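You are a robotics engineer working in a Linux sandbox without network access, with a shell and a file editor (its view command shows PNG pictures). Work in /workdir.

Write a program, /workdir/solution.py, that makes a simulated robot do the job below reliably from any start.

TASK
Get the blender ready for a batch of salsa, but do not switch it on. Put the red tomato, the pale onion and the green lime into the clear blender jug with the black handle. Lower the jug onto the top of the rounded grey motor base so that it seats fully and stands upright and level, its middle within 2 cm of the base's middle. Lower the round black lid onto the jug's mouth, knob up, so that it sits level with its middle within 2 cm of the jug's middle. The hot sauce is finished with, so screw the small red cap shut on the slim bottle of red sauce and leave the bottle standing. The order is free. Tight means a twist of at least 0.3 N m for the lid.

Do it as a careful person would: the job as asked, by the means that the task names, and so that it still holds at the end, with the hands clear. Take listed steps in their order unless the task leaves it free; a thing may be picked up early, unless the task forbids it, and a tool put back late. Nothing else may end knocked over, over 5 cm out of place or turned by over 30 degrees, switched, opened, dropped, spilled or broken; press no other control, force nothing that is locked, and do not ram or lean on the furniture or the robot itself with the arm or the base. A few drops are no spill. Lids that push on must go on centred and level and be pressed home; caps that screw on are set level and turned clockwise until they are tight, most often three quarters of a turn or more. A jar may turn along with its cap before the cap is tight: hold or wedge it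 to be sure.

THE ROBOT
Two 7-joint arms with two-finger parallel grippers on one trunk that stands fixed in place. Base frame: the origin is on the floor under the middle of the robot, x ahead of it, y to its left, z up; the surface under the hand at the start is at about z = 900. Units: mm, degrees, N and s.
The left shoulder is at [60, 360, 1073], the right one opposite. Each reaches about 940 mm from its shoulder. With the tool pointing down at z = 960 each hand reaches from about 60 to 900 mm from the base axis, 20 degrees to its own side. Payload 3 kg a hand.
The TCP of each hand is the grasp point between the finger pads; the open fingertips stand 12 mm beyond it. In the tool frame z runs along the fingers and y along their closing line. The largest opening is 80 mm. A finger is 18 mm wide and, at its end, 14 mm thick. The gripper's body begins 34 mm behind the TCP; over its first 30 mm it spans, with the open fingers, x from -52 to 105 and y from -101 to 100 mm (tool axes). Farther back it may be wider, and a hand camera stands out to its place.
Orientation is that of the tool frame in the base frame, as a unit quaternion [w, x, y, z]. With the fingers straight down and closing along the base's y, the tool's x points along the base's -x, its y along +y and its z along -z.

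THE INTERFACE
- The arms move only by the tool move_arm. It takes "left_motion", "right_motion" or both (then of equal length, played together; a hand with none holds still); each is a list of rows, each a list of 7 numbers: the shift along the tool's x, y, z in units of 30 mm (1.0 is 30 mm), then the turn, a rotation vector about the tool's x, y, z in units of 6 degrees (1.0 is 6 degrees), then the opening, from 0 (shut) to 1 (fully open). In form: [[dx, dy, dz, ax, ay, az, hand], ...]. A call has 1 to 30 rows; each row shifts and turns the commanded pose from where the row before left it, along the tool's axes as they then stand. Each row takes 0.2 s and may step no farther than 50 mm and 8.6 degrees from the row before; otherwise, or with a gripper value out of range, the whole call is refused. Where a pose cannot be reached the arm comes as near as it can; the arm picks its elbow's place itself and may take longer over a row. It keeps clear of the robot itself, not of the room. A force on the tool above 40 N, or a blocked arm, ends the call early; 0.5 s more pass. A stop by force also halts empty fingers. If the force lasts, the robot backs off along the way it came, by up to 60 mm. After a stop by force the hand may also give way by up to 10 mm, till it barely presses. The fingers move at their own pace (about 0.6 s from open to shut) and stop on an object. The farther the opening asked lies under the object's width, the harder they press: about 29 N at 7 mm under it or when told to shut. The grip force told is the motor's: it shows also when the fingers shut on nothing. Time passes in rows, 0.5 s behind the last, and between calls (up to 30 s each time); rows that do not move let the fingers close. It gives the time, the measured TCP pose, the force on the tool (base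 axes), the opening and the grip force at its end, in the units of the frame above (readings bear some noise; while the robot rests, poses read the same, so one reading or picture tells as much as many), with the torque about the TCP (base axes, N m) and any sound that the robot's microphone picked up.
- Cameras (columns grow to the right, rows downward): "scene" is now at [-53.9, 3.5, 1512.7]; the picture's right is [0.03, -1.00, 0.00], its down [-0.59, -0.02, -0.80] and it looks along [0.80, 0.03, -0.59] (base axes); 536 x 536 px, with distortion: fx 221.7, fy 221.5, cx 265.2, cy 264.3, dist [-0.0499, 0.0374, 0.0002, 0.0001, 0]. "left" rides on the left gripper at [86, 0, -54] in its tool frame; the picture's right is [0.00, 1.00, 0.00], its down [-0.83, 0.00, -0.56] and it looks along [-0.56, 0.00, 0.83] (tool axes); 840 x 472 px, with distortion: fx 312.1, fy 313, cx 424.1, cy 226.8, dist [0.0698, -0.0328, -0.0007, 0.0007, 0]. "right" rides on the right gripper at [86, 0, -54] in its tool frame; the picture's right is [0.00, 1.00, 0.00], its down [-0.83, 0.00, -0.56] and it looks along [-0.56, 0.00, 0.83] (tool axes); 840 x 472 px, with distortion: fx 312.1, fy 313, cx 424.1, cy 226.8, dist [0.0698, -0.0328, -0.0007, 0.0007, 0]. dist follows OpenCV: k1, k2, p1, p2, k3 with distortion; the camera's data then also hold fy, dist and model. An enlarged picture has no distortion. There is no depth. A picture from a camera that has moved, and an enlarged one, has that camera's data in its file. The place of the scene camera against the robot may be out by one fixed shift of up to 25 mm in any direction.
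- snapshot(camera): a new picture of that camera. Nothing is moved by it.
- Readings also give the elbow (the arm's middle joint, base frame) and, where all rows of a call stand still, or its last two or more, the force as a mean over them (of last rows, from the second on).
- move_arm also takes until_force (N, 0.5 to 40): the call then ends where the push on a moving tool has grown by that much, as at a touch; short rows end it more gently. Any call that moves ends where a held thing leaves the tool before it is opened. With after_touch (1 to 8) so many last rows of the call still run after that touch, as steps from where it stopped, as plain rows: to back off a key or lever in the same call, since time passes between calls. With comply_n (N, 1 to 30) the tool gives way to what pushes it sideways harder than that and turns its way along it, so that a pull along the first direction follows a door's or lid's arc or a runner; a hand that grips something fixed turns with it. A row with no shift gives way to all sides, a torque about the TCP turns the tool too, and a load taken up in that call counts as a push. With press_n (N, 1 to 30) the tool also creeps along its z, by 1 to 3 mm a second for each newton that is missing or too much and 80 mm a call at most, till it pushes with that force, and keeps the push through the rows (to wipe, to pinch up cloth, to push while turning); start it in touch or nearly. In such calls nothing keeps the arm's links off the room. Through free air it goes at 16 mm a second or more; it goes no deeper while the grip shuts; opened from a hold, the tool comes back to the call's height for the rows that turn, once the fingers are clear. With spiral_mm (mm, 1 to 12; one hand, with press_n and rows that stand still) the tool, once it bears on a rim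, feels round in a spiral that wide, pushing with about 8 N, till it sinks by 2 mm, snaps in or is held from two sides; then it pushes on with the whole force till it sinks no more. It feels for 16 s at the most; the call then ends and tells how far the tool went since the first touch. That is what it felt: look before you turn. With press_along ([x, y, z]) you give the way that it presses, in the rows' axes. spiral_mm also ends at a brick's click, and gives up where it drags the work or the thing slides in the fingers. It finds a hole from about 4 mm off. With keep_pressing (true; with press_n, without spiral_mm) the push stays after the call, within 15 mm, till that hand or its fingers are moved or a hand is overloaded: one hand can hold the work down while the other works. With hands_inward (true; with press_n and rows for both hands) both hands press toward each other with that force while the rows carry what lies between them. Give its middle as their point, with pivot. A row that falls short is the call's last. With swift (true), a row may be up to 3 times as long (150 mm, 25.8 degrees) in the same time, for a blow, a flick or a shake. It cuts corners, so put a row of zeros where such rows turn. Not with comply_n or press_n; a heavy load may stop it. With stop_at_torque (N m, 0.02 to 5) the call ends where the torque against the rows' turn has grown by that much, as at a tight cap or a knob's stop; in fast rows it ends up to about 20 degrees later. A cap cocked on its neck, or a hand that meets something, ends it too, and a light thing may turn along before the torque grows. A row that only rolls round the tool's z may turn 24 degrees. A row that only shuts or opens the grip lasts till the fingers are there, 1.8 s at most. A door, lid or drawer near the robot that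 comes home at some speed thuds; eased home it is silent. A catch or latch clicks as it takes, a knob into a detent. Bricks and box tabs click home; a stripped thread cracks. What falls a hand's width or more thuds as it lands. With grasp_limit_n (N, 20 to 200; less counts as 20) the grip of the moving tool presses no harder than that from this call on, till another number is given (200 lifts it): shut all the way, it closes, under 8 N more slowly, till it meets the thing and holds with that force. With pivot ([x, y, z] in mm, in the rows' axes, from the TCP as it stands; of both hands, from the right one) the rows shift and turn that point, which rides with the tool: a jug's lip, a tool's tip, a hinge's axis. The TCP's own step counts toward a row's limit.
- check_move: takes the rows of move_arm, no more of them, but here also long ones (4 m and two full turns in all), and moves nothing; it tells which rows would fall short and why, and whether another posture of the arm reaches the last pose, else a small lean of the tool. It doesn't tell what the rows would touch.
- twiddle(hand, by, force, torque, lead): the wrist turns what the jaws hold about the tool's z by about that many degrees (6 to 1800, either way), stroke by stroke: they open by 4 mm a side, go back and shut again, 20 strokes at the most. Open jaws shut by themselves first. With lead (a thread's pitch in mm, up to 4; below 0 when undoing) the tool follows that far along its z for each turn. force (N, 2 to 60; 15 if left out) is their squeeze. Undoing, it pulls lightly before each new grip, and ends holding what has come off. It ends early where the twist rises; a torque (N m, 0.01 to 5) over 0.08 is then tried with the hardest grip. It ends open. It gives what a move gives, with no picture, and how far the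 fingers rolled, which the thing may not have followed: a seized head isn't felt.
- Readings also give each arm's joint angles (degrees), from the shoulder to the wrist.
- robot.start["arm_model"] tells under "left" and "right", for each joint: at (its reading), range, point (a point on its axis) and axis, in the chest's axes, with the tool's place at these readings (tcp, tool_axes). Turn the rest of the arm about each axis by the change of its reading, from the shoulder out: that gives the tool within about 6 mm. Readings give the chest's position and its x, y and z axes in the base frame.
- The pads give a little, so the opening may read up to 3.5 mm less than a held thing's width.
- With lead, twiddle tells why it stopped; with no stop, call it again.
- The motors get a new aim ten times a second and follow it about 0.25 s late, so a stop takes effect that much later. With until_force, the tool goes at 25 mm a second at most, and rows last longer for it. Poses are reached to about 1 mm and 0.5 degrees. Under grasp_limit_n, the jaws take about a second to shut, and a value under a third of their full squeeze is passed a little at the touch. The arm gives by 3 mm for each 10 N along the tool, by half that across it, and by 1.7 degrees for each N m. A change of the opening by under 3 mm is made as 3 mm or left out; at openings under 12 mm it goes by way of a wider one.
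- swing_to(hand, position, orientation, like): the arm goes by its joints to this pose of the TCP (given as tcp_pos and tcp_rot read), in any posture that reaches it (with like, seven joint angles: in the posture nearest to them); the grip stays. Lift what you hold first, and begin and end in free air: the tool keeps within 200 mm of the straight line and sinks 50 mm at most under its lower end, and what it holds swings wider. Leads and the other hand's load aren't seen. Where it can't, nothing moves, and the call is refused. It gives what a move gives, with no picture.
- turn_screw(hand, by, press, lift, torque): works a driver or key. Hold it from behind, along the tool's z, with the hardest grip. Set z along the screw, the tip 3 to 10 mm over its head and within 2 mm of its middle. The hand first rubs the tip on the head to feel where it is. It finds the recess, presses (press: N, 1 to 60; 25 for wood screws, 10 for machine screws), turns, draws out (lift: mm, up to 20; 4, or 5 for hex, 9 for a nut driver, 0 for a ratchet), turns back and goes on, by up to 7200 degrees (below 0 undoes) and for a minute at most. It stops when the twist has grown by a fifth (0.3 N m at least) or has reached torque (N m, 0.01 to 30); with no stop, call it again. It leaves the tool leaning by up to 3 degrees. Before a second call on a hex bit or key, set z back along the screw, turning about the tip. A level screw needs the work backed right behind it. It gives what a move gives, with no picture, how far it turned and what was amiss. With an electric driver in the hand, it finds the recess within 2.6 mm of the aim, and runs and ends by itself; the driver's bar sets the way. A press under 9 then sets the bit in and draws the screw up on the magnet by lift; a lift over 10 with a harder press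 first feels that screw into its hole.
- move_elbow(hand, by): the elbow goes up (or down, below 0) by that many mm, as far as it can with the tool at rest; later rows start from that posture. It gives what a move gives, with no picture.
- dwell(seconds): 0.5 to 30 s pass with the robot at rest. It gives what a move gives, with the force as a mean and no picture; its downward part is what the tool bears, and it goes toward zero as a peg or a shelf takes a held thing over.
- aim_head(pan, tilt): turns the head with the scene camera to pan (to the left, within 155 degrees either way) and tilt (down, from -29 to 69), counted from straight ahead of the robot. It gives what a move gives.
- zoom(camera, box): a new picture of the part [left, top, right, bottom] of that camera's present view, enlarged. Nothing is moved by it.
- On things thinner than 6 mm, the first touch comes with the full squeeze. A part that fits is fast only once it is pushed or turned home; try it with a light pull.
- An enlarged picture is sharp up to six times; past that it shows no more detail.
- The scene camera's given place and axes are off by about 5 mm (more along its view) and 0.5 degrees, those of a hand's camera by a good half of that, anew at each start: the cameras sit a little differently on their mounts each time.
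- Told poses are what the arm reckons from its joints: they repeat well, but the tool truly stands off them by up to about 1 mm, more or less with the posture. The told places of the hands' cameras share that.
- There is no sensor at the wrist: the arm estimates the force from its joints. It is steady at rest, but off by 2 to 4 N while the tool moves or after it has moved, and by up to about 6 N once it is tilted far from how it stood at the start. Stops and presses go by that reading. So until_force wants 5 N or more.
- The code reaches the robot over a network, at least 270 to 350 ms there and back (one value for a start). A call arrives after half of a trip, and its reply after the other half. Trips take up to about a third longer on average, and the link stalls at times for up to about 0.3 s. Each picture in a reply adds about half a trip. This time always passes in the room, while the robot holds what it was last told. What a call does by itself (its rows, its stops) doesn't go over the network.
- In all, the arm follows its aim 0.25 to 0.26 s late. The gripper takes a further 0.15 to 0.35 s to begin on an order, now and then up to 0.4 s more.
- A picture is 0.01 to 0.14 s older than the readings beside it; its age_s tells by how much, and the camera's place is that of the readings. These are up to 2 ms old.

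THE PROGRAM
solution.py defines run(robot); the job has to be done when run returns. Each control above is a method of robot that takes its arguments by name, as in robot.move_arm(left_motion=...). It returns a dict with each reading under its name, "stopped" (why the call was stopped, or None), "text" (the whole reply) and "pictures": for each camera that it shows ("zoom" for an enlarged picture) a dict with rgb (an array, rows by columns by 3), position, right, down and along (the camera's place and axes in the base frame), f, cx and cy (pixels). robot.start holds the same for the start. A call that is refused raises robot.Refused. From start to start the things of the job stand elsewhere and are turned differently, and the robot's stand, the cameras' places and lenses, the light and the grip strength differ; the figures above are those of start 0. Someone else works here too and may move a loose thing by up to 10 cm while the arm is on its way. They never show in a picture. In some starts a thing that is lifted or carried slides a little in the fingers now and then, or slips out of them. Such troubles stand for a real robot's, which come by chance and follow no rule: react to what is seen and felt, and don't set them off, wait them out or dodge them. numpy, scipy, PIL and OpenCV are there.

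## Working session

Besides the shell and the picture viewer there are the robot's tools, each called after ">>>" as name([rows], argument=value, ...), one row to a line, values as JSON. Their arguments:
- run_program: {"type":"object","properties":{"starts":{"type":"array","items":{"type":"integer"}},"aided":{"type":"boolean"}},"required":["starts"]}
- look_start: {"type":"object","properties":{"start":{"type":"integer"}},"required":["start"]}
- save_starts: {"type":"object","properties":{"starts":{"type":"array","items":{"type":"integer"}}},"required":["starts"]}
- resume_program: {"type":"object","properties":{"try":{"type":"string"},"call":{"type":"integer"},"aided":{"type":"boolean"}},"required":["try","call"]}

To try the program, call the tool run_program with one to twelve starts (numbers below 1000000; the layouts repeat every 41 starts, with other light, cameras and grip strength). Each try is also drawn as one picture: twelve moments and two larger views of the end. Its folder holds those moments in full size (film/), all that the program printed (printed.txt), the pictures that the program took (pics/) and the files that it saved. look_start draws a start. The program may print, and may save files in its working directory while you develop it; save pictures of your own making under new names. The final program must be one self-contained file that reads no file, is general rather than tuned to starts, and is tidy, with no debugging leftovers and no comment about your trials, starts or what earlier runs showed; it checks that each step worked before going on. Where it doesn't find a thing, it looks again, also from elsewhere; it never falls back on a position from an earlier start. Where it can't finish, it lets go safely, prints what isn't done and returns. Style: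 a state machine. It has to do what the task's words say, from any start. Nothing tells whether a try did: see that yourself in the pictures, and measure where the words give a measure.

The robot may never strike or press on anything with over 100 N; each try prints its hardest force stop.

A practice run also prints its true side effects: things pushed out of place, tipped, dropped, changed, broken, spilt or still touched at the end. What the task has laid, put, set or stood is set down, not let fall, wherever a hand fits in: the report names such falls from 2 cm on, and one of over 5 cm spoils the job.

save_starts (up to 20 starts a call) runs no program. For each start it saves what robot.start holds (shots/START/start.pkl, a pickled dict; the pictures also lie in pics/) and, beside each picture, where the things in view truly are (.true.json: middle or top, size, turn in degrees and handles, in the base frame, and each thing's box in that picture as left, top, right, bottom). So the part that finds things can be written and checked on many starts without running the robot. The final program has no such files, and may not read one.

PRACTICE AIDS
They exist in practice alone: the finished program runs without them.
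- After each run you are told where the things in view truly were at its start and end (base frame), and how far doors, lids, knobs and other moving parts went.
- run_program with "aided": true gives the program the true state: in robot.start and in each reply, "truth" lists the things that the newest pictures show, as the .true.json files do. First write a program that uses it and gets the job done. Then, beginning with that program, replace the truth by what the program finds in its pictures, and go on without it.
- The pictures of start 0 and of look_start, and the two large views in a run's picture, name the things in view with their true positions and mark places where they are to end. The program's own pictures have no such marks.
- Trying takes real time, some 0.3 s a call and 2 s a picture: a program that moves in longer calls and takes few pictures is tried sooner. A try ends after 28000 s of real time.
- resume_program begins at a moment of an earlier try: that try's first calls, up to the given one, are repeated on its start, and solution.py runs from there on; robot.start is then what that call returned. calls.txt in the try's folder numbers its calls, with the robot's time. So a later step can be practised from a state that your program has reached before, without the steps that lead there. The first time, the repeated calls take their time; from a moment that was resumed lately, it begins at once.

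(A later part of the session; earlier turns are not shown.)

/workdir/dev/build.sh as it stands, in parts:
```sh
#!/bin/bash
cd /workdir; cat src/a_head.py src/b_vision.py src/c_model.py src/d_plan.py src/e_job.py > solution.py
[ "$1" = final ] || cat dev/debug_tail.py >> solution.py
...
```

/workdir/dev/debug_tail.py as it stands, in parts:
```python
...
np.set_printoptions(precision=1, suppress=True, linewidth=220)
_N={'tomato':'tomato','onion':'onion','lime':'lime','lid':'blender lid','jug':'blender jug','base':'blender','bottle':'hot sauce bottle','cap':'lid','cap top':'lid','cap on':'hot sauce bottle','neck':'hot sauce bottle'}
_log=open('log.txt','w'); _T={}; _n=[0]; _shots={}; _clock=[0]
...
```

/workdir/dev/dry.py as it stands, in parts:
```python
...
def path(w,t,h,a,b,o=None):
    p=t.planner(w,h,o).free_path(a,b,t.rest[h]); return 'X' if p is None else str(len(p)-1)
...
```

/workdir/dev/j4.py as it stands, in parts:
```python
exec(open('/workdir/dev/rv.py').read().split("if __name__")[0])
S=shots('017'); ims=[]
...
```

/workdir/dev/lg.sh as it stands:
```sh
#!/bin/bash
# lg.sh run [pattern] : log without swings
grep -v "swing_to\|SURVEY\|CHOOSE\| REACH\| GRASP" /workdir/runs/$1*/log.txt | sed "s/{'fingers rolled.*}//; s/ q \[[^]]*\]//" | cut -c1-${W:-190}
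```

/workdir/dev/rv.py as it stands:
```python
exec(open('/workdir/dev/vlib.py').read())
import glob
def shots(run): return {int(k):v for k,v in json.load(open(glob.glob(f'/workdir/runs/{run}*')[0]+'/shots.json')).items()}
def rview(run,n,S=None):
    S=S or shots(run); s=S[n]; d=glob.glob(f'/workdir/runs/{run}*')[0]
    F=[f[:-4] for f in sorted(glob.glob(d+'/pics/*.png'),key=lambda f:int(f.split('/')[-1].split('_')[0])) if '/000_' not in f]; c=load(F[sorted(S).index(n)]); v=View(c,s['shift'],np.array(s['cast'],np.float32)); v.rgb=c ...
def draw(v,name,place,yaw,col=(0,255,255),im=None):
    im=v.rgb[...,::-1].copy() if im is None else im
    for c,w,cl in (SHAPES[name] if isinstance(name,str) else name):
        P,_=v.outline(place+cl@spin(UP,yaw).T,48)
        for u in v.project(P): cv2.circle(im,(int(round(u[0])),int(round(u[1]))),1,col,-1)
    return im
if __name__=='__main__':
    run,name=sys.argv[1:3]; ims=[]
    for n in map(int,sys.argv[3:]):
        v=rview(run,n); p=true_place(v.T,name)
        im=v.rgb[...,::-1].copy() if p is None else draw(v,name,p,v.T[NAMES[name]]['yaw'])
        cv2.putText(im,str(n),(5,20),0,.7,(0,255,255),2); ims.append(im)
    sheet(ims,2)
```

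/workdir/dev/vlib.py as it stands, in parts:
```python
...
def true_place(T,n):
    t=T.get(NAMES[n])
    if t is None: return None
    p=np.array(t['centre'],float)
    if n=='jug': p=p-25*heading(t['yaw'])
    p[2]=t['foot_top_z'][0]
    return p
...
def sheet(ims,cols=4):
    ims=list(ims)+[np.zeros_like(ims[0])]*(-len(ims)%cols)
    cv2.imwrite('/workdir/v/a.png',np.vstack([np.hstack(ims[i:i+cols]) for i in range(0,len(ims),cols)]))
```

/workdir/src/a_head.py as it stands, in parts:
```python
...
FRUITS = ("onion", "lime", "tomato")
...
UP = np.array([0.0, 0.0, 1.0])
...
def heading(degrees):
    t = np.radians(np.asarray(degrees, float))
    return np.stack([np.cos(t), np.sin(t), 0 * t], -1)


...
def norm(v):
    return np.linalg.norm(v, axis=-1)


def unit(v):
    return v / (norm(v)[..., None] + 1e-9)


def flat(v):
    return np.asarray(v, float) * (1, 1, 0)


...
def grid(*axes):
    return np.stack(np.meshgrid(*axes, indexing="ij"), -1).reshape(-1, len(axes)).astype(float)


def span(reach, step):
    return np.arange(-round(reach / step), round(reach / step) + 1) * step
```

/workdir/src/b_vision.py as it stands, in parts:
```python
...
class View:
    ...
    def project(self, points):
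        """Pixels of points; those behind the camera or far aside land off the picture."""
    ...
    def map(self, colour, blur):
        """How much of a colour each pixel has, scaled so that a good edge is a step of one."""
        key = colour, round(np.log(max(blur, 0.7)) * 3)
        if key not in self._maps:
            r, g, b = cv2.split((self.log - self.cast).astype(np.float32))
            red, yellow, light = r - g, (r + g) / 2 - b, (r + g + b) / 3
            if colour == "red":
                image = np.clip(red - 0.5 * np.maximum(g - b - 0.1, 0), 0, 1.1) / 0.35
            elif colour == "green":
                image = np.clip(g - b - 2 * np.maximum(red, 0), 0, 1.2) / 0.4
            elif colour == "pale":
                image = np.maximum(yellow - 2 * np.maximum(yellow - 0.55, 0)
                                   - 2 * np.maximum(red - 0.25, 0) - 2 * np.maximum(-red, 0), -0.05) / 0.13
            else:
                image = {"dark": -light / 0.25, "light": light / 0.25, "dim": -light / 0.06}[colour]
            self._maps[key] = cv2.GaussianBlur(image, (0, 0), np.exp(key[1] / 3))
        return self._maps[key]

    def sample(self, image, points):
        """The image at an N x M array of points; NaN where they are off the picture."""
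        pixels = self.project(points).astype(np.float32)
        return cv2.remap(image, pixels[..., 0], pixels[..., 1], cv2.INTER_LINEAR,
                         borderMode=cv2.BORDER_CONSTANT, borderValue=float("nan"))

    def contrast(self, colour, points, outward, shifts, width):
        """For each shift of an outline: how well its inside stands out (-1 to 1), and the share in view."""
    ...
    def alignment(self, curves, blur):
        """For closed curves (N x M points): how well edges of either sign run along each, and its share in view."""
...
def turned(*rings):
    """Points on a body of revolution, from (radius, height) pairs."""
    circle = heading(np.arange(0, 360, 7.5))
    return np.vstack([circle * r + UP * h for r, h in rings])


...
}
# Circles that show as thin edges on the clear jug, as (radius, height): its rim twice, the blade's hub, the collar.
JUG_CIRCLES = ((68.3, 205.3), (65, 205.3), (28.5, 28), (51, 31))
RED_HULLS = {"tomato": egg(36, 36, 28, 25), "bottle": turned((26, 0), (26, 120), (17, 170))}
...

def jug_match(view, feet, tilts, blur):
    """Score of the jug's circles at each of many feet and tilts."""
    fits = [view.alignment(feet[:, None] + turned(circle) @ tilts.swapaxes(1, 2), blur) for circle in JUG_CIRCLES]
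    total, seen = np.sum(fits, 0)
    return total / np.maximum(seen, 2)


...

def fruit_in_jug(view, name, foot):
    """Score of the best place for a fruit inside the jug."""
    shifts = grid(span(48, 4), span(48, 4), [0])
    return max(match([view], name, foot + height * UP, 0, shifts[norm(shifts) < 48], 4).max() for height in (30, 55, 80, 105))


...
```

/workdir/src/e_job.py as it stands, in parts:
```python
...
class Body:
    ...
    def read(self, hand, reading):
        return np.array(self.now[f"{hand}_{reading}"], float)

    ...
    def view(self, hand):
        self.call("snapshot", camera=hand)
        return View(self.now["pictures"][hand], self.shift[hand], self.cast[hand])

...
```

```bash
cd /workdir; for r in 019_start0 019_start1; do dev/lg.sh $r | grep -B9 -A7 "tomato is not in the hand" | cut -c1-200; echo; done; dev/lg.sh 019_start1 | grep "SEE jug\|TROUBLE" | cut -c1-170;  dev/lg.sh 019_start0 | grep "SEE jug\|TROUBLE" | tail -22 | cut -c1-170
```

```text
256  542.8     move_arm left [ 539.1 -188.9 1016.4] op 79.9 gf 0.0 F [-0.3 -0.3  1.1]    
257  542.8   SEE tomato  0.79 at [ 524.4 -209.4  900. ] moved [ 4.7 -4.7  0. ] err [0.4 0.6 0. ] tilt 0
258  546.8     move_arm left [ 530.3 -204.6  956.5] op 79.9 gf 0.2 F [-0.3 -1.5  1.4]    
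259  546.8   SEE tomato  0.73 at [ 525.  -209.6  900. ] moved [ 0.5 -0.3  0. ] err [1.  0.4 0. ] tilt 0
260  549.5     move_arm left [ 526.1 -209.   929.3] op 79.9 gf 0.1 F [ 1.2 -1.2 -0.3]    
261  549.5   SEE tomato  0.71 at [ 524.3 -209.6  900. ] moved [-0.7  0.   0. ] err [0.3 0.4 0. ] tilt 0
262  552.1     move_arm left [ 526.1 -208.9  929.5] op 58.8 gf 19.9 F [ 1.1 -0.4  0. ]  stopped in row 2 (left hand): the held thing left the tool; the commanded pose is now the measured one
262  552.1 CARRY
263  553.6     move_arm left [ 524.8 -209.   951.1] op 61.4 gf 0.0 F [-0.2 -1.5  1. ]    
263  553.6 TROUBLE carry the tomato is not in the hand
263  553.6 RECOVER
264  555.1     move_arm left [ 525.2 -209.2  951.1] op 79.5 gf 0.0 F [-0.5 -1.6  1.1]    
265  557.3     move_arm left [ 537.7 -199.8 1008.6] op 79.5 gf 0.0 F [ 0.2 -0.6 -1.4]    
269  563.2   FOUND tomato[-4  5  0] lid[-5  1  0] jug[-2  2  0] base[-2  2  0] bottle[-4  3  0] cap@[ 747 -248  900] lost set()
269  563.2 PLAN jug tomato -> jug left cost 32 lean 0.0 place [ 521.  -206.3  929. ] end [ 619.   174.6 1108.9] cpu 2
272  574.4     move_arm left [ 520.9 -205.7 1018.9] op 79.5 gf 0.0 F [-0.9  0.1  0.6]    
273  574.4   SEE tomato  0.72 at [ 524.3 -210.4  900. ] moved [ 3.4 -4.1  0. ] err [-0.7  0.6  0. ] tilt 0

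342  661.5     move_arm right [ 440.2 -263.4 1016.3] op 80.0 gf 0.0 F [-0.6 -1.4  0.2]    
343  661.5   SEE tomato  0.80 at [ 423.3 -241.5  900. ] moved [-1.3  3.6  0. ] err [-0.7  0.5  0. ] tilt 0
344  665.5     move_arm right [ 428.3 -247.8  957.7] op 80.0 gf 0.0 F [-0.5  0.3  0.7]    
345  665.5   SEE tomato  0.72 at [ 423.5 -241.5  900. ] moved [0.3 0.  0. ] err [-0.5  0.5  0. ] tilt 0
346  668.2     move_arm right [ 424.3 -240.9  929.1] op 80.0 gf 0.0 F [-1.4  0.4  1.1]    
347  668.2   SEE tomato  0.71 at [ 423.3 -240.8  900. ] moved [-0.2  0.7  0. ] err [-0.7  1.2  0. ] tilt 0
348  670.4     move_arm right [ 424.3 -241.1  928.7] op 57.4 gf 18.1 F [-1.2  0.1  0.9]  stopped in row 2 (right hand): the held thing left the tool; the commanded pose is now the measured o
348  670.4 CARRY
349  671.9     move_arm right [ 423.5 -242.1  951.3] op 61.1 gf 0.1 F [-1.3  0.6  0.1]    
349  671.9 TROUBLE carry the tomato is not in the hand
349  671.9 RECOVER
350  673.5     move_arm right [ 423.5 -242.   951.2] op 80.0 gf 0.1 F [-1.3  0.7  0. ]    
351  675.5     move_arm right [ 433.  -254.  1009.1] op 80.0 gf 0.1 F [-0.6  1.  -0.9]    
355  679.2   SEARCH base 2 0.00 None true [620. -90. 900.]
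355  679.2   FOUND tomato[ 0 -4  5] lid[-2 -3  0] jug[-2 -2  0] base[-2 -2  0] bottle[-3 -1  0] lost set()
355  679.2 PLAN cap tomato -> jug right cost 33 lean 15.0 place [ 423.  -242.9  928.9] end [ 616.2  -94.4 1258.9] cpu 3
357  687.8     move_arm right [ 443.3 -254.8 1016.2] op 80.0 gf 0.1 F [ 0.6 -0.1  0.6]    

 79  149.6 TROUBLE seat the cap did not find its seat
165  280.9 TROUBLE seat the cap did not find its seat
242  453.4   SEE jug rim 0.41 at [795.8 156.3 900. ] moved [-2.   3.3  0. ] err [-1.2  1.3  0. ] tilt 0
244  457.5   SEE jug rim 0.46 at [796.8 156.3 900. ] moved [1. 0. 0.] err [-0.2  1.3  0. ] tilt 0
246  460.3   SEE jug rim 0.62 at [797.1 155.  900. ] moved [ 0.3 -1.3  0. ] err [0.1 0.  0. ] tilt 0
249  464.2   SEE jug hanging 0.57 at [781.2 151.8 915.4] moved [-15.1  -3.9  -2.8] lean 5.6 middle err [0.7 3.  1. ] tilt 5
253  470.7   SEE jug hanging 0.58 at [ 690.3  188.3 1072.9] moved [-0.5  1.   2.8] lean 1.5 middle err [-2.3  2.1  1.8] tilt 1
256  477.4   SEE jug hanging 0.55 at [ 466.3   24.5 1076. ] moved [-4.1  3.   2.4] lean 2.2 middle err [4.2 1.8 4.2] tilt 1
259  483.3   SEE jug hanging 0.61 at [ 618.6  -92.3 1071.1] moved [2.6 0.  0.9] lean 1.5 middle err [1.2 1.8 0.9] tilt 2
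264  494.5   SEE jug rim 0.46 at [ 620.1  -92.4 1050. ] moved [ 1.6 -0.7  0. ] err [1.4 0.7 0. ] tilt 0
284  534.6   SEE jug rim 0.37 at [ 620.7  -92.4 1050. ] moved [0.6 0.  0. ] err [2.  0.7 0. ] tilt 0
289  542.1   SEE jug rim 0.45 at [ 620.4  -93.4 1050. ] moved [-0.3 -1.   0. ] err [ 1.7 -0.3  0. ] tilt 0
307  582.0   SEE jug rim 0.35 at [ 619.4  -92.4 1050. ] moved [-1.  1.  0.] err [0.7 0.7 0. ] tilt 0
312  589.9   SEE jug rim 0.24 at [ 628.2  -86.2 1050. ] moved [8.8 6.2 0. ] err [9.5 6.9 0. ] tilt 0
312  589.9 TROUBLE release the jug is not where it was expected
330  629.2   SEE jug rim 0.17 at [ 619.7  -92.7 1050. ] moved [2.7 1.7 0. ] err [1.  0.4 0. ] tilt 0
330  629.2 TROUBLE lower the jug is not where it was expected
349  671.9 TROUBLE carry the tomato is not in the hand
368  711.2   SEE jug rim 0.22 at [ 615.9  -92.8 1050. ] moved [-0.7  2.   0. ] err [-2.8  0.3  0. ] tilt 0
368  711.2 TROUBLE lower the jug is not where it was expected
392  768.3   SEE jug rim 0.16 at [ 601.9  -98.  1050. ] moved [-14.9  -3.    0. ] err [-16.8  -4.9   0. ] tilt 0
392  768.3 TROUBLE lower the jug is not where it was expected
417  826.9   SEE jug rim 0.21 at [ 617.2  -90.7 1050. ] moved [0.  3.7 0. ] err [-1.5  2.4  0. ] tilt 0
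417  826.9 TROUBLE lower the jug is not where it was expected
442  884.5   SEE jug rim 0.21 at [ 619.6  -93.8 1050. ] moved [2.6 0.8 0. ] err [ 0.9 -0.7  0. ] tilt 0
442  884.5 TROUBLE lower the jug is not where it was expected
465  937.5   SEE jug rim 0.23 at [ 620.2  -93.  1050. ] moved [3.  1.4 0. ] err [1.5 0.1 0. ] tilt 0
465  937.5 TROUBLE lower the jug is not where it was expected
117  261.7   SEE jug rim 0.48 at [638.3 168.9 900. ] moved [ 5.3 -4.1  0. ] err [ 1. -0.  0.] tilt 0
119  265.7   SEE jug rim 0.45 at [636.7 168.2 900. ] moved [-1.6 -0.7  0. ] err [-0.6 -0.7  0. ] tilt 0
121  268.5   SEE jug rim 0.54 at [636.8 167.5 900. ] moved [ 0.1 -0.7  0. ] err [-0.5 -1.4  0. ] tilt 0
124  272.4   SEE jug hanging 0.46 at [622.7 160.5 916.2] moved [-13.8  -7.5  -4.8] lean 4.0 middle err [-0.3 -0.9  0.2] tilt 5
126  275.4 TROUBLE carry the motor base has moved
138  299.7   SEE jug rim 0.46 at [628.1 165.9 900. ] moved [ 2.4 -5.   0. ] err [-1.2 -1.1  0. ] tilt 0
140  303.7   SEE jug rim 0.43 at [628.4 166.6 900. ] moved [0.3 0.7 0. ] err [-0.9 -0.4  0. ] tilt 0
142  306.3   SEE jug rim 0.54 at [627.7 165.6 900. ] moved [-0.7 -1.   0. ] err [-1.6 -1.4  0. ] tilt 0
145  310.1   SEE jug hanging 0.56 at [612.7 174.6 916.2] moved [-15.4   8.3  -4.5] lean 4.6 middle err [-2.1 -0.4  0.4] tilt 5
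147  312.8 TROUBLE carry the motor base has moved
170  358.8   SEE jug rim 0.46 at [623.4 172.5 900. ] moved [ 4.4 -2.7  0. ] err [ 0.5 -0.4  0. ] tilt 0
175  366.5   SEE jug rim 0.34 at [624.1 173.2 900. ] moved [0.7 0.7 0. ] err [2.2 0.3 0. ] tilt 0
193  407.2   SEE jug rim 0.29 at [620.8 174.5 900. ] moved [-3.3  1.3  0. ] err [-1.1  1.6  0. ] tilt 0
198  414.6   SEE jug rim 0.25 at [620.5 173.2 900. ] moved [-0.3 -1.3  0. ] err [-1.4  0.3  0. ] tilt 0
198  414.6 TROUBLE release the jug is not where it was expected
217  453.4   SEE jug rim 0.21 at [622.8 174.7 900. ] moved [ 3.  -0.9  0. ] err [1.  1.8 0. ] tilt 0
217  453.4 TROUBLE lower the jug is not where it was expected
242  509.8   SEE jug rim 0.24 at [606.7 187.7 900. ] moved [-12.4  13.4   0. ] err [-15.1  14.8   0. ] tilt 0
242  509.8 TROUBLE lower the jug is not where it was expected
263  553.6 TROUBLE carry the tomato is not in the hand
284  597.9   SEE jug rim 0.29 at [623.2 174.4 900. ] moved [ 3.7 -0.3  0. ] err [1.4 1.5 0. ] tilt 0
289  605.7   SEE jug rim 0.26 at [623.5 174.7 900. ] moved [0.3 0.3 0. ] err [1.7 1.8 0. ] tilt 0
```

```bash
cd /workdir; cat > dev/j5.py <<'E'
exec(open('/workdir/dev/rv.py').read().split("if __name__")[0])
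ims=[]
for a in sys.argv[1:]:
    run,n=a.split(':'); v=rview(run,int(n)); im=np.clip(v.rgb[...,::-1]*1.4,0,255).astype(np.uint8)
    p=true_place(v.T,'jug')
    if v.T['blender jug']['tilt']<1:
      for c in JUG_CIRCLES:
        for u in v.project(p+turned(c)[::2]): cv2.circle(im,(int(round(u[0])),int(round(u[1]))),1,(0,255,255),-1)
    cv2.putText(im,a,(5,20),0,.6,(0,255,255),2); ims.append(im)
sheet(ims,2)
E
python3 dev/j5.py 019_start3:15 019_start3:22 019_start3:50 019_start3:101 019_start3:121 019_start3:201
```

```text
(no output)
```

View /workdir/v/a.png

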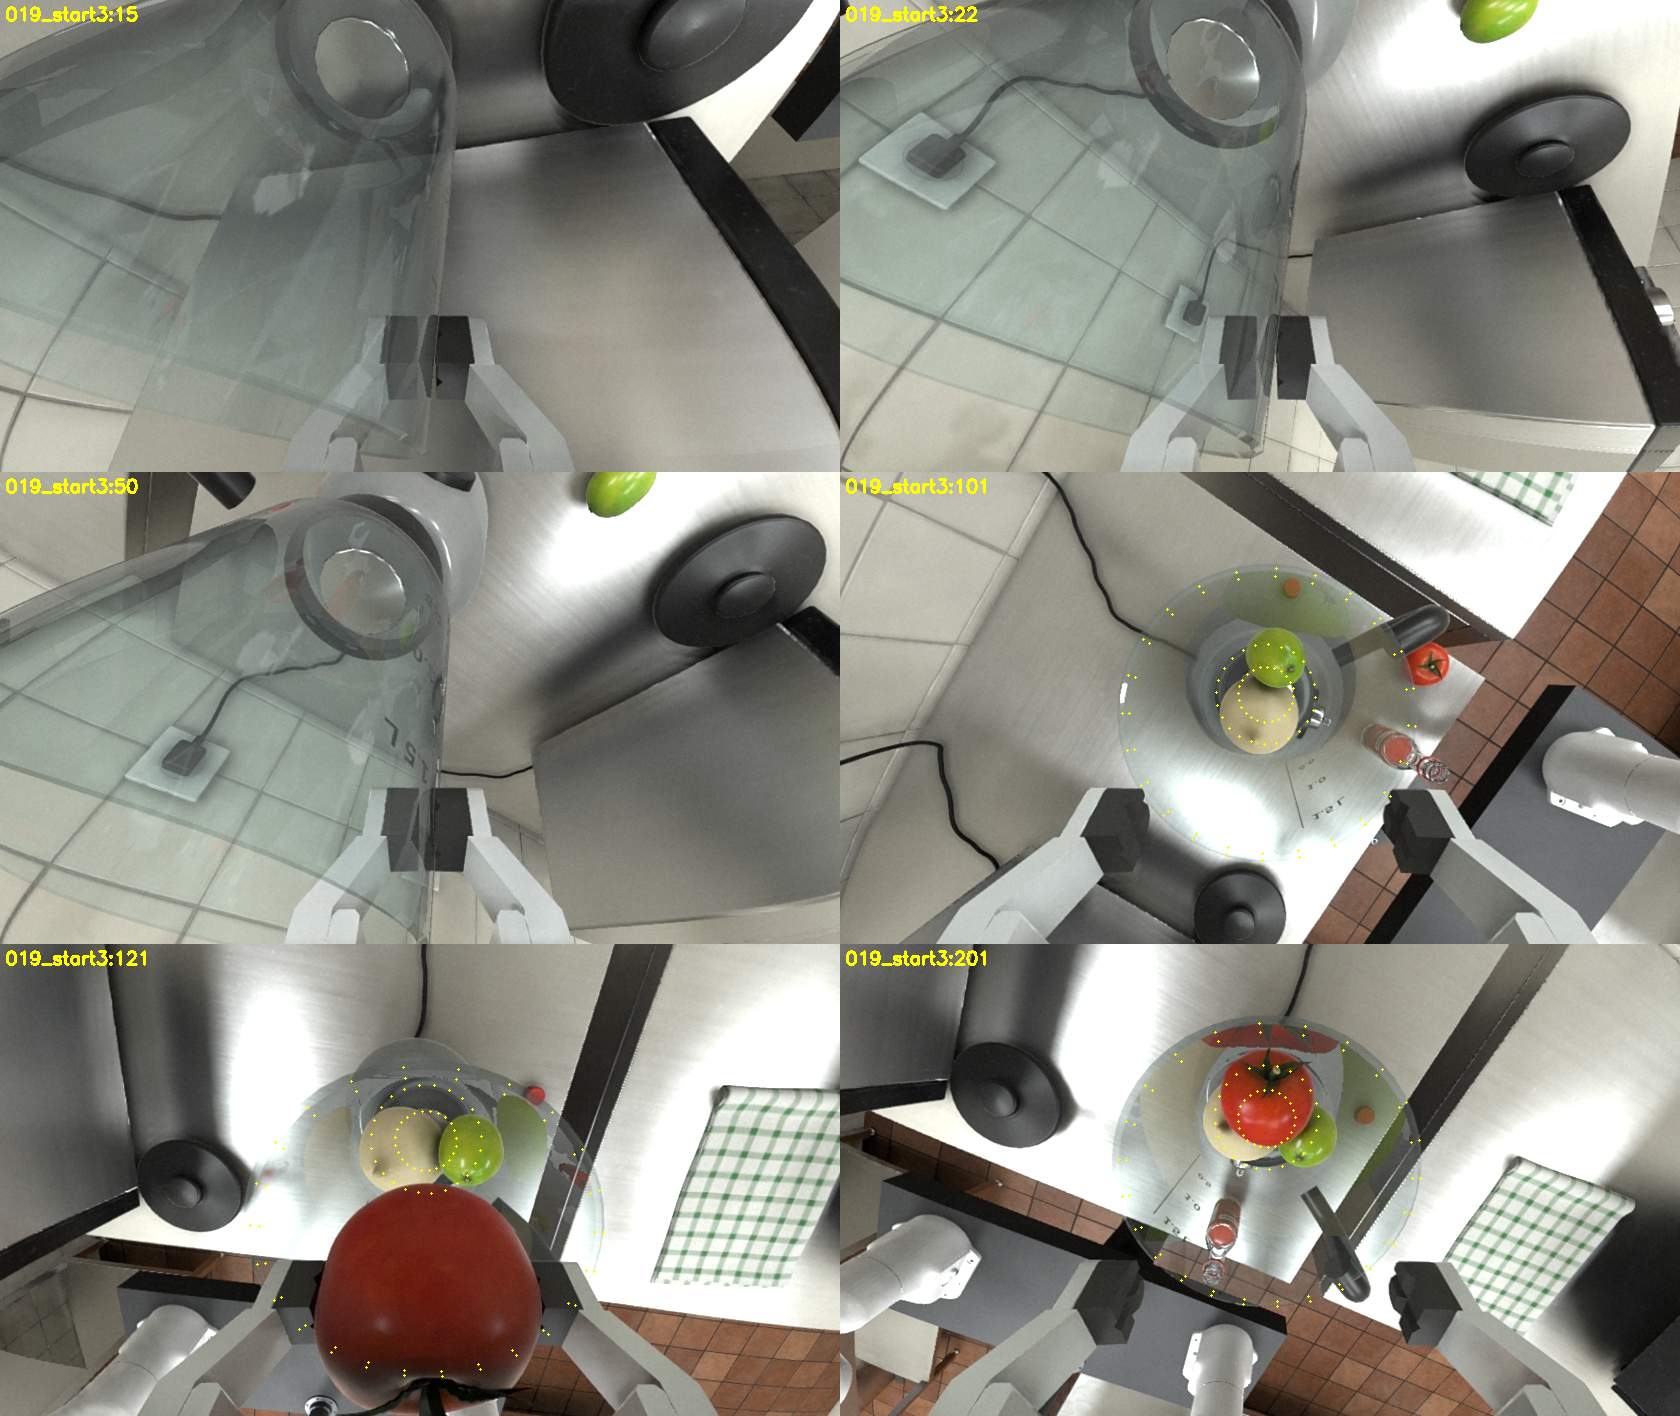

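```bash
cd /workdir; cat > dev/j6.py <<'E'
exec(open('/workdir/dev/rv.py').read().split("if __name__")[0])
import re
def collect(runs,pat):
    out=[]
    for run in runs:
        S=shots(run); log=open(glob.glob(f'/workdir/runs/{run}*')[0]+'/log.txt').read()
        for n in sorted(set(int(m) for m in re.findall(r'^ *(\d+) +\S+ +'+pat,log,re.M))):
            if 'blender jug' in S[n]['truth']: v=rview(run,n,S); v.tag=f'{run}:{n}'; out.append(v)
    return out
def tint(v,blur):
    k=('tint',blur)
    if k not in v._maps:
        r,g,b=cv2.split(v.log); v._maps[k]=cv2.GaussianBlur((g+b)/2-r,(0,0),blur)
    return v._maps[k]
if __name__=='__main__':
    V=collect(['019_start0','019_start1','019_start3'],'SEE jug rim')
    V=[v for v in V if any(k in v.T and v.T[k]['centre'][2]>950 and norm(flat(np.array(v.T[k]['centre'])-true_place(v.T,'jug')))<55 for k in FRUITS)]
    print(len(V))
    c=heading(np.arange(0,360,3.)); R=np.arange(58,76,0.5)
    prof={k:[] for k in('align','dim','tint')}
    for v in V:
        p=true_place(v.T,'jug')+205*UP; P=p+R[:,None,None]*c
        a,s=v.alignment(P,1); prof['align'].append(a/np.maximum(s,.5))
        for k,im,sc in (('dim',v.map('dim',1.5),1),('tint',tint(v,2),100)):
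            d=v.sample(im,P-1.2*c)-v.sample(im,P+1.2*c); prof[k].append(np.nanmean(np.tanh(d*sc),1))
    print('R    ',R[::2])
    for k,x in prof.items(): print(k,(100*np.mean(x,0)).round().astype(int)[::2], 'peak r',R[np.argmax(x,1)])
E
python3 dev/j6.py
```

```text
27
R     [58. 59. 60. 61. 62. 63. 64. 65. 66. 67. 68. 69. 70. 71. 72. 73. 74. 75.]
align [ 1  1  2  3  4  4  5 10 21 26 31 34 28 15  2 -1 -3 -3] peak r [66.  68.  69.  69.  68.  68.  68.  68.  69.5 67.  69.5 69.5 66.5 69.5 69.  68.  69.5 69.5 70.5 68.  69.5 68.5 67.5 68.  69.5 68.5 68.5]
dim [ 1  3  4  4  4  4  6 13 19 16  9  9 11 11  7  6  5  7] peak r [65.5 63.5 58.5 65.5 60.  75.5 68.5 65.5 71.  66.5 66.  66.5 66.5 66.5 68.5 70.5 69.  66.5 71.5 71.5 67.  67.  65.  70.  66.5 70.  68.5]
tint [-13 -13 -11 -11 -12 -11 -12 -14 -15  -8  13  32  40  30  13   0  -5  -5] peak r [70.5 69.5 70.  70.5 69.  68.5 69.5 70.  69.5 70.  69.5 69.5 68.5 69.  69.5 70.  70.  69.5 70.5 68.  69.5 70.  70.  70.  69.5 70.  71. ]
```

```bash
cd /workdir; cat > dev/j7.py <<'E'
exec(open('/workdir/dev/j6.py').read().split("if __name__=='__main__':\n    V=collect")[0])
V=collect(['019_start0','019_start1','019_start3'],'SEE jug rim')
def filled(v): return any(k in v.T and v.T[k]['centre'][2]>950 and norm(flat(np.array(v.T[k]['centre'])-true_place(v.T,'jug')))<55 for k in FRUITS)
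c=heading(np.arange(0,360,3.))
def rim(v,feet,r=69.5,h=205,wa=.5,wt=.5,sc=60,w=1.5):
    P=feet[:,None]+h*UP+r*c; a,s=v.alignment(P,1.5); im=tint(v,2.5)
    d=v.sample(im,P-w*c)-v.sample(im,P+w*c)
    return (wa*a+wt*np.nan_to_num(np.tanh(d*sc)).mean(1))/np.maximum(s,.5)
sh=grid(span(10,.5),span(10,.5),[0]); sh1=grid(span(3,.5),span(3,.5),[0])
for h in (203,205,207,209): print(h,[round(np.mean([rim(v,true_place(v.T,'jug')+sh1,r,h).max() for v in V[::2]]),3) for r in (67,68,69,70,71)])
rng=np.random.default_rng(0)
for kw in (dict(wa=1,wt=0),dict(wa=0,wt=1),dict(),dict(sc=120),dict(w=2.5)):
  for F in (1,0):
    E=[];S=[];W=[]
    for v in V:
        if filled(v)!=F: continue
        p=true_place(v.T,'jug'); s=rim(v,p+sh,**kw); E.append(norm(sh[s.argmax()])); S.append(s.max()); W.append(rim(v,p+sh+40*heading(rng.uniform(0,360)),**kw).max())
    print(kw,'filled',F,'err mean %.1f p90 %.1f max %.1f'%(np.mean(E),np.percentile(E,90),max(E)),'score min %.2f med %.2f wrong max %.2f med %.2f'%(min(S),np.median(S),max(W),np.median(W)))
E
python3 dev/j7.py
```

```text
203 [np.float64(0.224), np.float64(0.265), np.float64(0.32), np.float64(0.386), np.float64(0.406)]
205 [np.float64(0.305), np.float64(0.362), np.float64(0.425), np.float64(0.418), np.float64(0.351)]
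207 [np.float64(0.35), np.float64(0.398), np.float64(0.37), np.float64(0.299), np.float64(0.25)]
209 [np.float64(0.319), np.float64(0.296), np.float64(0.234), np.float64(0.189), np.float64(0.155)]
{'wa': 1, 'wt': 0} filled 1 err mean 1.2 p90 1.8 max 2.5 score min 0.21 med 0.39 wrong max 0.37 med 0.10
{'wa': 1, 'wt': 0} filled 0 err mean 2.1 p90 4.9 max 6.9 score min 0.17 med 0.48 wrong max 0.37 med 0.07
{'wa': 0, 'wt': 1} filled 1 err mean 1.8 p90 2.5 max 8.8 score min 0.13 med 0.36 wrong max 0.37 med 0.08
{'wa': 0, 'wt': 1} filled 0 err mean 3.9 p90 10.1 max 12.8 score min 0.17 med 0.55 wrong max 0.47 med 0.14
{} filled 1 err mean 1.2 p90 1.7 max 2.5 score min 0.20 med 0.38 wrong max 0.17 med 0.07
{} filled 0 err mean 3.4 p90 9.8 max 12.1 score min 0.12 med 0.49 wrong max 0.25 med 0.13
{'sc': 120} filled 1 err mean 1.2 p90 1.6 max 2.1 score min 0.21 med 0.40 wrong max 0.21 med 0.07
{'sc': 120} filled 0 err mean 3.4 p90 9.8 max 12.1 score min 0.14 med 0.54 wrong max 0.29 med 0.15
{'w': 2.5} filled 1 err mean 1.3 p90 2.1 max 2.9 score min 0.19 med 0.36 wrong max 0.23 med 0.09
{'w': 2.5} filled 0 err mean 3.6 p90 9.9 max 13.1 score min 0.12 med 0.50 wrong max 0.32 med 0.14
```

```bash
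cd /workdir; cat > dev/sub.py <<'E'
def sub(path, pairs):
    s=open(path).read()
    for a,b in pairs:
        assert s.count(a)==1,(path,s.count(a),a)
        s=s.replace(a,b)
    open(path,'w').write(s)
def cut(path, start, end, new):
    s=open(path).read(); assert s.count(start)==1,(path,start,s.count(start)); i=s.index(start); j=s.index(end,i+1) if end else len(s)
    open(path,'w').write(s[:i]+new+s[j:])
E
python3 - <<'E'
import sys; sys.path.insert(0,'/workdir/dev')
from sub import *
cut('src/b_vision.py','def jug_match(','def fruit_in_jug','''def circle_match(view, circles, feet, ups, blur):
    """Score of some of the jug's circles, at each of many feet and directions of its axis."""
    tilts = Rotation.from_rotvec(np.cross(UP, ups)).as_matrix()
    total, seen = np.sum([view.alignment(feet[:, None] + turned(c) @ tilts.swapaxes(1, 2), blur) for c in circles], 0)
    return total / np.maximum(seen, 0.55 * len(circles))


def standing_jug(view, foot, reach, filled):
    """Best foot of the upright jug near a guess, and the score there, from close by."""
    for reach, step, blur in (reach, 1, 2), (1.2, 0.3, 1):
        shifts = grid(span(reach, step), span(reach, step), [0])
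        tint, seen = view.contrast("tint", foot + turned(JUG_RIM), turned((1, 0)), shifts, 1.8)
        edges = circle_match(view, [JUG_RIM] if filled else [JUG_RIM, *JUG_BOTTOM], foot + shifts, UP[None], blur)
        scores = edges + (0.5 if filled else 0.2) * (tint / np.maximum(seen, 0.55) - edges)
        foot = foot + shifts[scores.argmax()]
    return foot, scores.max()


def hanging_jug(view, middle, drop):
    """Foot and axis of the jug in the fingers, and the score. As taken, it hung from middle down by drop."""
    def fit(circles, feet, middles, blur):
        scores = circle_match(view, circles, feet, unit(middles - feet), blur)
        return feet[scores.argmax()], np.broadcast_to(middles, feet.shape)[scores.argmax()], scores.max()

    foot = fit(JUG_BOTTOM, middle - drop * UP + grid(span(54, 2), span(54, 2), (-2, -14)), middle, 2)[0]
    ray = foot + JUG_BOTTOM[0][1] * UP - view.origin
    tries = grid(span(4, 2), span(4, 2), middle[2] - drop - foot[2] + np.arange(-32, 8, 0.7))
    foot, middle, _ = fit([JUG_RIM, *JUG_BOTTOM], foot + tries[:, 2:] * ray / ray[2], middle + flat(tries), 2)
    foot, middle, score = fit([JUG_RIM, *JUG_BOTTOM], foot + grid(*[span(2, 0.5)] * 3), middle, 1)
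    return foot, unit(middle - foot), score


''')
sub('src/b_vision.py',[('''# Circles that show as thin edges on the clear jug, as (radius, height): its rim twice, the blade's hub, the collar.
JUG_CIRCLES = ((68.3, 205.3), (65, 205.3), (28.5, 28), (51, 31))''','''# Circles that show as thin edges on the clear jug, as (radius, height): its rim; the blade's hub and the collar.
JUG_RIM, JUG_BOTTOM = (69.5, 205), [(28.5, 28), (51, 31)]'''),
('''            else:
                image = {"dark": -light / 0.25, "light": light / 0.25, "dim": -light / 0.06}[colour]''','''            elif colour == "tint":
                image = ((g + b) / 2 - r) / 0.008
            else:
                image = light / {"dark": -0.25, "light": 0.25}[colour]''')])
E
cat > dev/j8.py <<'E'
exec(open('/workdir/dev/j6.py').read().split("if __name__=='__main__':\n    V=collect")[0])
def filled(v): return any(k in v.T and v.T[k]['centre'][2]>950 and norm(flat(np.array(v.T[k]['centre'])-true_place(v.T,'jug')))<55 for k in FRUITS)
runs=sys.argv[1:]; rng=np.random.default_rng(0)
V=collect(runs,'SEE jug rim')
for F in (1,0):
    E=[];S=[];W=[]
    for v in V:
        if filled(v)!=F: continue
        p=true_place(v.T,'jug'); f,s=standing_jug(v,p+flat(rng.uniform(-8,8,3)),14,F); E.append(norm(f-p)); S.append(s); W.append(standing_jug(v,p+50*heading(rng.uniform(0,360)),14,F)[1])
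        if E[-1]>3 or s<.22: print(v.tag,f-p,round(s,2))
    print('filled',F,len(E),'err mean %.1f p90 %.1f max %.1f'%(np.mean(E),np.percentile(E,90),max(E)),'score min %.2f med %.2f wrong max %.2f med %.2f'%(min(S),np.median(S),max(W),np.median(W)))
for v in collect(runs,'SEE jug hanging'):
    t=v.T['blender jug']; pos=np.array(v.s['pos']); A=q2R(v.s['rot']); c=np.array(t['centre'])-25*heading(t['yaw'])
    side=np.sign((c-pos)@A[:,1]); t0=time.time()
    f,u,s=hanging_jug(v,pos+66.5*side*A[:,1],181)
    R=Rotation.from_rotvec(np.cross(UP,u)).as_matrix()
    print(v.tag,'%.2f'%s,'err',f+R@(102.5*UP+25*heading(t['yaw']))-t['centre'],'lean %.1f'%np.degrees(np.arccos(u[2])),t['tilt'],'drop %.1f'%((pos+66.5*side*A[:,1]-f)@u),'%.2f'%(time.time()-t0))
E
python3 dev/j8.py 019_start0 019_start1 019_start3
```

```text
019_start0:170 [-0.   1.1  0. ] 0.18
filled 1 27 err mean 1.1 p90 1.6 max 2.1 score min 0.18 med 0.43 wrong max 0.27 med 0.17
019_start0:56 [  7.8 -11.5   0. ] 0.25
filled 0 33 err mean 1.1 p90 1.7 max 13.9 score min 0.25 med 0.53 wrong max 0.21 med 0.11
019_start0:15 0.47 err [ 2.7 -1.5 -1.9] lean 6.9 5 drop 186.6 1.07
019_start0:37 0.54 err [-0.1  1.7 -0.3] lean 4.8 5 drop 185.5 0.33
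019_start0:59 0.27 err [ 22.   28.  -27.6] lean 15.5 5 drop 207.5 0.36
019_start0:80 0.49 err [-1.3  0.7 -0.4] lean 4.5 4 drop 182.8 0.36
019_start0:102 0.47 err [ 0.9 -0.7  1.6] lean 4.9 4 drop 179.6 0.33
019_start0:124 0.47 err [ 1.2 -0.4  1.1] lean 5.1 5 drop 181.0 0.37
019_start0:145 0.57 err [-1.2 -0.8  1.8] lean 5.4 5 drop 180.3 0.43
019_start1:249 0.55 err [-0.2  3.8  0.1] lean 5.0 5 drop 181.3 0.65
019_start1:253 0.58 err [0.6 1.2 0.3] lean 1.5 1 drop 181.9 0.53
019_start1:256 0.58 err [1.  1.8 2.8] lean 0.9 1 drop 179.9 0.52
019_start1:259 0.67 err [1.4 1.1 1.8] lean 1.8 2 drop 182.2 0.51
019_start3:15 0.56 err [-1.4  2.7  7.9] lean 11.1 12 drop 190.1 0.50
019_start3:19 0.61 err [ 0.6 -0.4  3.3] lean 2.8 1 drop 195.2 0.51
019_start3:22 0.64 err [-0.6  0.4  0.9] lean 2.5 3 drop 198.3 0.51
019_start3:43 0.67 err [-1.  -0.9  0.9] lean 6.6 6 drop 186.2 0.51
019_start3:47 0.63 err [-1.6 -1.4 -1. ] lean 2.6 3 drop 189.9 0.46
019_start3:50 0.68 err [-1.4 -0.5  0.5] lean 2.0 2 drop 189.3 0.41
```

```bash
cd /workdir; sed -i 's/for c in JUG_CIRCLES/for c in [JUG_RIM,*JUG_BOTTOM]/' dev/j5.py; python3 dev/j5.py 019_start0:56 019_start0:59 019_start0:170 019_start0:15; dev/lg.sh 019_start0 | sed -n '/^ 5[0-9] /p' | cut -c1-170
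```

```text
 51  134.5     move_arm right [ 594.8  136.9 1167.8] op 40.0 gf 0.1 F [-0.2 -0.7  1.6]    
 52  134.5   SEE jug rim 0.44 at [650.2 174.7 900. ] moved [ 4.3 -4.9  0. ] err [ 0.5 -1.2  0. ] tilt 0
 53  138.4     move_arm right [ 598.9  131.6 1108.4] op 40.0 gf 0.0 F [-0.6 -0.9  1.1]    
 54  138.4   SEE jug rim 0.40 at [648.5 177.7 900. ] moved [-1.7  3.   0. ] err [-1.2  1.8  0. ] tilt 0
 55  141.2     move_arm right [ 598.4  135.5 1078.2] op 40.0 gf 0.0 F [-0.8 -1.6  1.7]    
 56  141.2   SEE jug rim 0.26 at [649.5 173.7 900. ] moved [ 1. -4.  0.] err [-0.2 -2.2  0. ] tilt 0
 57  143.4     move_arm right [ 598.7  135.6 1078.6] op 4.8 gf 29.5 F [-0.9 -2.6  3. ]    
 57  143.4 CARRY
 58  145.6     move_arm right [ 596.8  135.4 1100.3] op 4.4 gf 28.8 F [ 0.3 -0.8 -7.8]    
 59  145.6   SEE jug hanging 0.25 at [606.8 169.  896.7] moved [-40.7  -9.4 -25.6] lean 11.1 middle err [-15.   -0.5 -22.9] tilt 5
```

View /workdir/v/a.png

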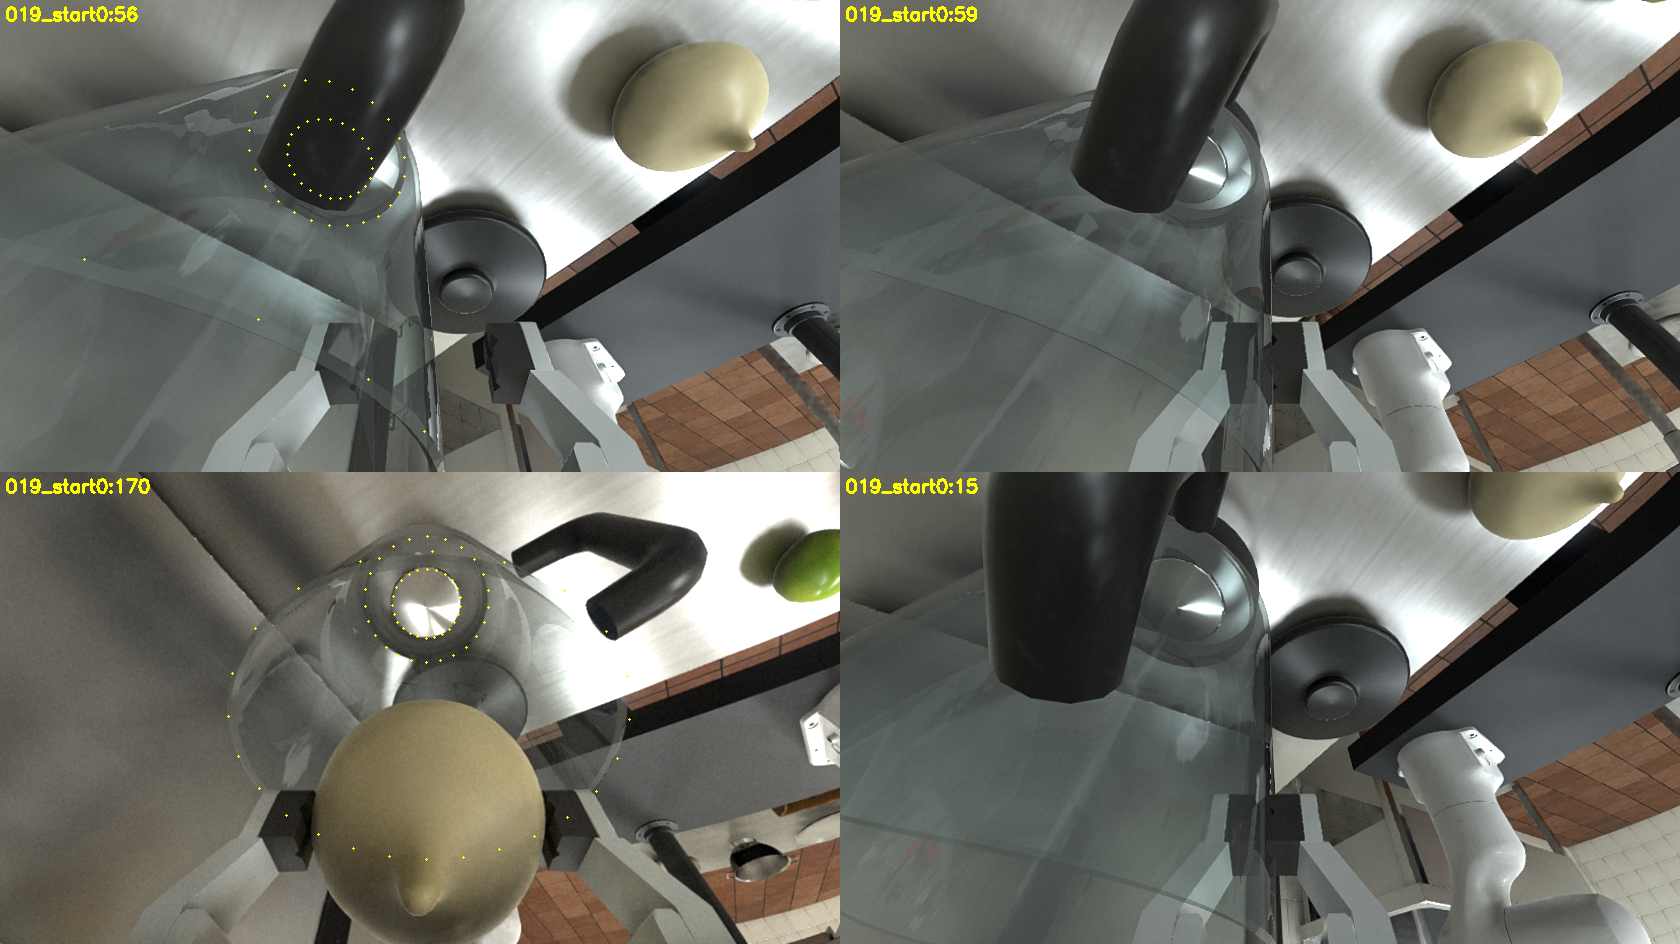

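```bash
cd /workdir; for r in 017_start0 019_start0 019_start1 019_start3; do echo $r; grep -A22 "PLAN.* tomato -> " runs/$r/log.txt | awk '/PLAN/{print $1,$7,$10,$11} /GRASP/{g=1;next} g&&/move_arm/{print "    ",$0; n++; if(n>=2){g=0;n=0}}' | sed "s/ q \[[^]]*\]//; s/{'fing.*//" | cut -c1-200; done; grep -n -i "tomato\|grasp_limit" dev/e*.py | head -20; cat runs/019_start0/calls.txt | sed -n 260,266p
```

```text
017_start0
129 jug 31 lean
     138  366.7     move_arm left [ 522.6 -210.1  929.1] op 62.5 gf 3.9 F [-1.6 -1.4  0.2]    
     139  368.1     move_arm left [ 521.  -208.9  950.7] op 62.5 gf 4.2 F [-0.9 -1.1 -0.7]    
019_start0
203 jug 28 lean
     212  440.5     move_arm left [ 523.6 -208.9  929.1] op 62.2 gf 3.3 F [ 0.4 -1.8  0.9]    
     213  441.9     move_arm left [ 522.2 -208.8  951.5] op 62.2 gf 3.3 F [-1.7 -0.9 -0.9]    
228 jug 31 lean
     237  496.9     move_arm left [ 524.2 -209.9  928.5] op 62.2 gf 3.1 F [1.  1.  0.8]    
     238  498.3     move_arm left [ 523.8 -209.8  951.4] op 62.2 gf 3.5 F [ 1.6 -0.1 -0.5]    
253 jug 31 lean
     262  552.1     move_arm left [ 526.1 -208.9  929.5] op 58.8 gf 19.9 F [ 1.1 -0.4  0. ]  stopped in row 2 (left hand): the held thing left the tool; the commanded pose is now the measured one  
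     263  553.6     move_arm left [ 524.8 -209.   951.1] op 61.4 gf 0.0 F [-0.2 -1.5  1. ]    
269 jug 32 lean
     278  583.3     move_arm left [ 525.3 -210.5  928.4] op 62.2 gf 1.5 F [0.5 0.  1.6]    
     279  584.7     move_arm left [ 525.3 -210.5  928.3] op 59.6 gf 7.1 F [ 0.6 -0.3  1.5]    
019_start1
317 jug 30 lean
     325  614.5     move_arm right [ 425.  -241.7  928.8] op 61.0 gf 6.4 F [ 0.3 -0.2  0.8]  stopped in row 2 (right hand): the held thing left the tool; the commanded pose is now the measured one 
     326  615.9     move_arm right [ 425.9 -241.7  951.1] op 62.4 gf 3.3 F [-0.5  0.3 -1.5]   
340 jug 33 lean
     348  670.4     move_arm right [ 424.3 -241.1  928.7] op 57.4 gf 18.1 F [-1.2  0.1  0.9]  stopped in row 2 (right hand): the held thing left the tool; the commanded pose is now the measured one 
     349  671.9     move_arm right [ 423.5 -242.1  951.3] op 61.1 gf 0.1 F [-1.3  0.6  0.1]   
355 jug 33 lean
     363  696.8     move_arm right [ 423.1 -239.6  929.2] op 60.2 gf 3.3 F [-1.3  0.2  0.1]   
     364  698.2     move_arm right [ 422.8 -239.7  950. ] op 60.0 gf 3.2 F [-1.   0.  -0.9]   
378 jug 30 lean
     387  753.6     move_arm right [ 422.5 -241.   929.1] op 61.1 gf 3.5 F [-1.3 -1.  -0.7]  stopped in row 2 (right hand): the held thing left the tool; the commanded pose is now the measured one 
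     388  755.0     move_arm right [ 422.4 -241.1  950.5] op 61.1 gf 3.6 F [-0.5 -0.6 -1.8]   
403 jug 32 lean
     412  812.1     move_arm right [ 420.6 -239.6  928.4] op 60.5 gf 3.4 F [-2.9 -0.9  1. ]   
     413  813.5     move_arm right [ 421.1 -240.   950.5] op 60.5 gf 3.0 F [-1.  -0.2 -0.7]   
428 jug 33 lean
     436  869.8     move_arm right [ 422.7 -239.9  928.7] op 62.1 gf 1.9 F [-0.5 -0.6 -0.1]   
     437  871.3     move_arm right [ 422.7 -239.9  928.6] op 59.8 gf 6.1 F [-0.4 -0.6 -0.1]   
452 jug 29 lean
     460  922.7     move_arm right [ 422.  -240.6  929.3] op 63.0 gf 3.0 F [-1.  -1.4  0.2]   
     461  924.2     move_arm right [ 423.  -240.6  950.3] op 63.0 gf 3.1 F [-0.6 -1.4 -2.6]   
019_start3
106 jug 33 lean
     115  254.3     move_arm right [ 521.7 -310.2  929.1] op 61.6 gf 0.8 F [0.3 0.1 0.2]  stopped in row 2 (right hand): the held thing left the tool; the commanded pose is now the measured one  
     116  256.3     move_arm right [ 521.7 -310.2  929.1] op 60.5 gf 6.2 F [0.3 0.3 0.1]    
132 jug 35 lean
     141  311.9     move_arm right [ 520.5 -309.7  928.8] op 62.6 gf 2.5 F [ 0.5 -0.8 -0.5]    
     142  313.3     move_arm right [ 521.7 -310.1  950.6] op 62.6 gf 2.5 F [ 0.9  0.3 -1.5]    
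157 jug 35 lean
     166  368.6     move_arm right [ 523.6 -310.8  928.8] op 63.0 gf 2.9 F [-0.6 -0.3 -0.3]    
     167  370.0     move_arm right [ 523.1 -311.   950.4] op 63.0 gf 3.1 F [ 0.6  0.4 -2. ]    
182 jug 37 lean
     191  425.6     move_arm right [ 521.4 -308.5  929.3] op 62.3 gf 3.6 F [ 0.7 -0.7 -0.9]    
     192  427.0     move_arm right [ 521.7 -308.8  950.8] op 62.3 gf 3.1 F [ 0.6  0.2 -2.7]    
dev/e4.py:30:    b.grip('left',0); tj(b,'tomato')
dev/e4.py:31:    b.go('left',[325,-25,1320],R); tj(b,'tomato',cam='left',name='tomato')
dev/e4.py:34:    b.grip('left',1);tj(b,'tomato,onion,blender jug')
dev/e7.py:28:        fruit('left','tomato',ax,1105,922,0.77)
dev/e8.py:16:        fruit('tomato',[522,-209,925],0.765,45,15)
260 549.5 s move_arm
261 549.8 s snapshot
262 552.1 s move_arm
263 553.6 s move_arm
264 555.1 s move_arm
265 557.3 s move_arm
266 560.3 s swing_to
```

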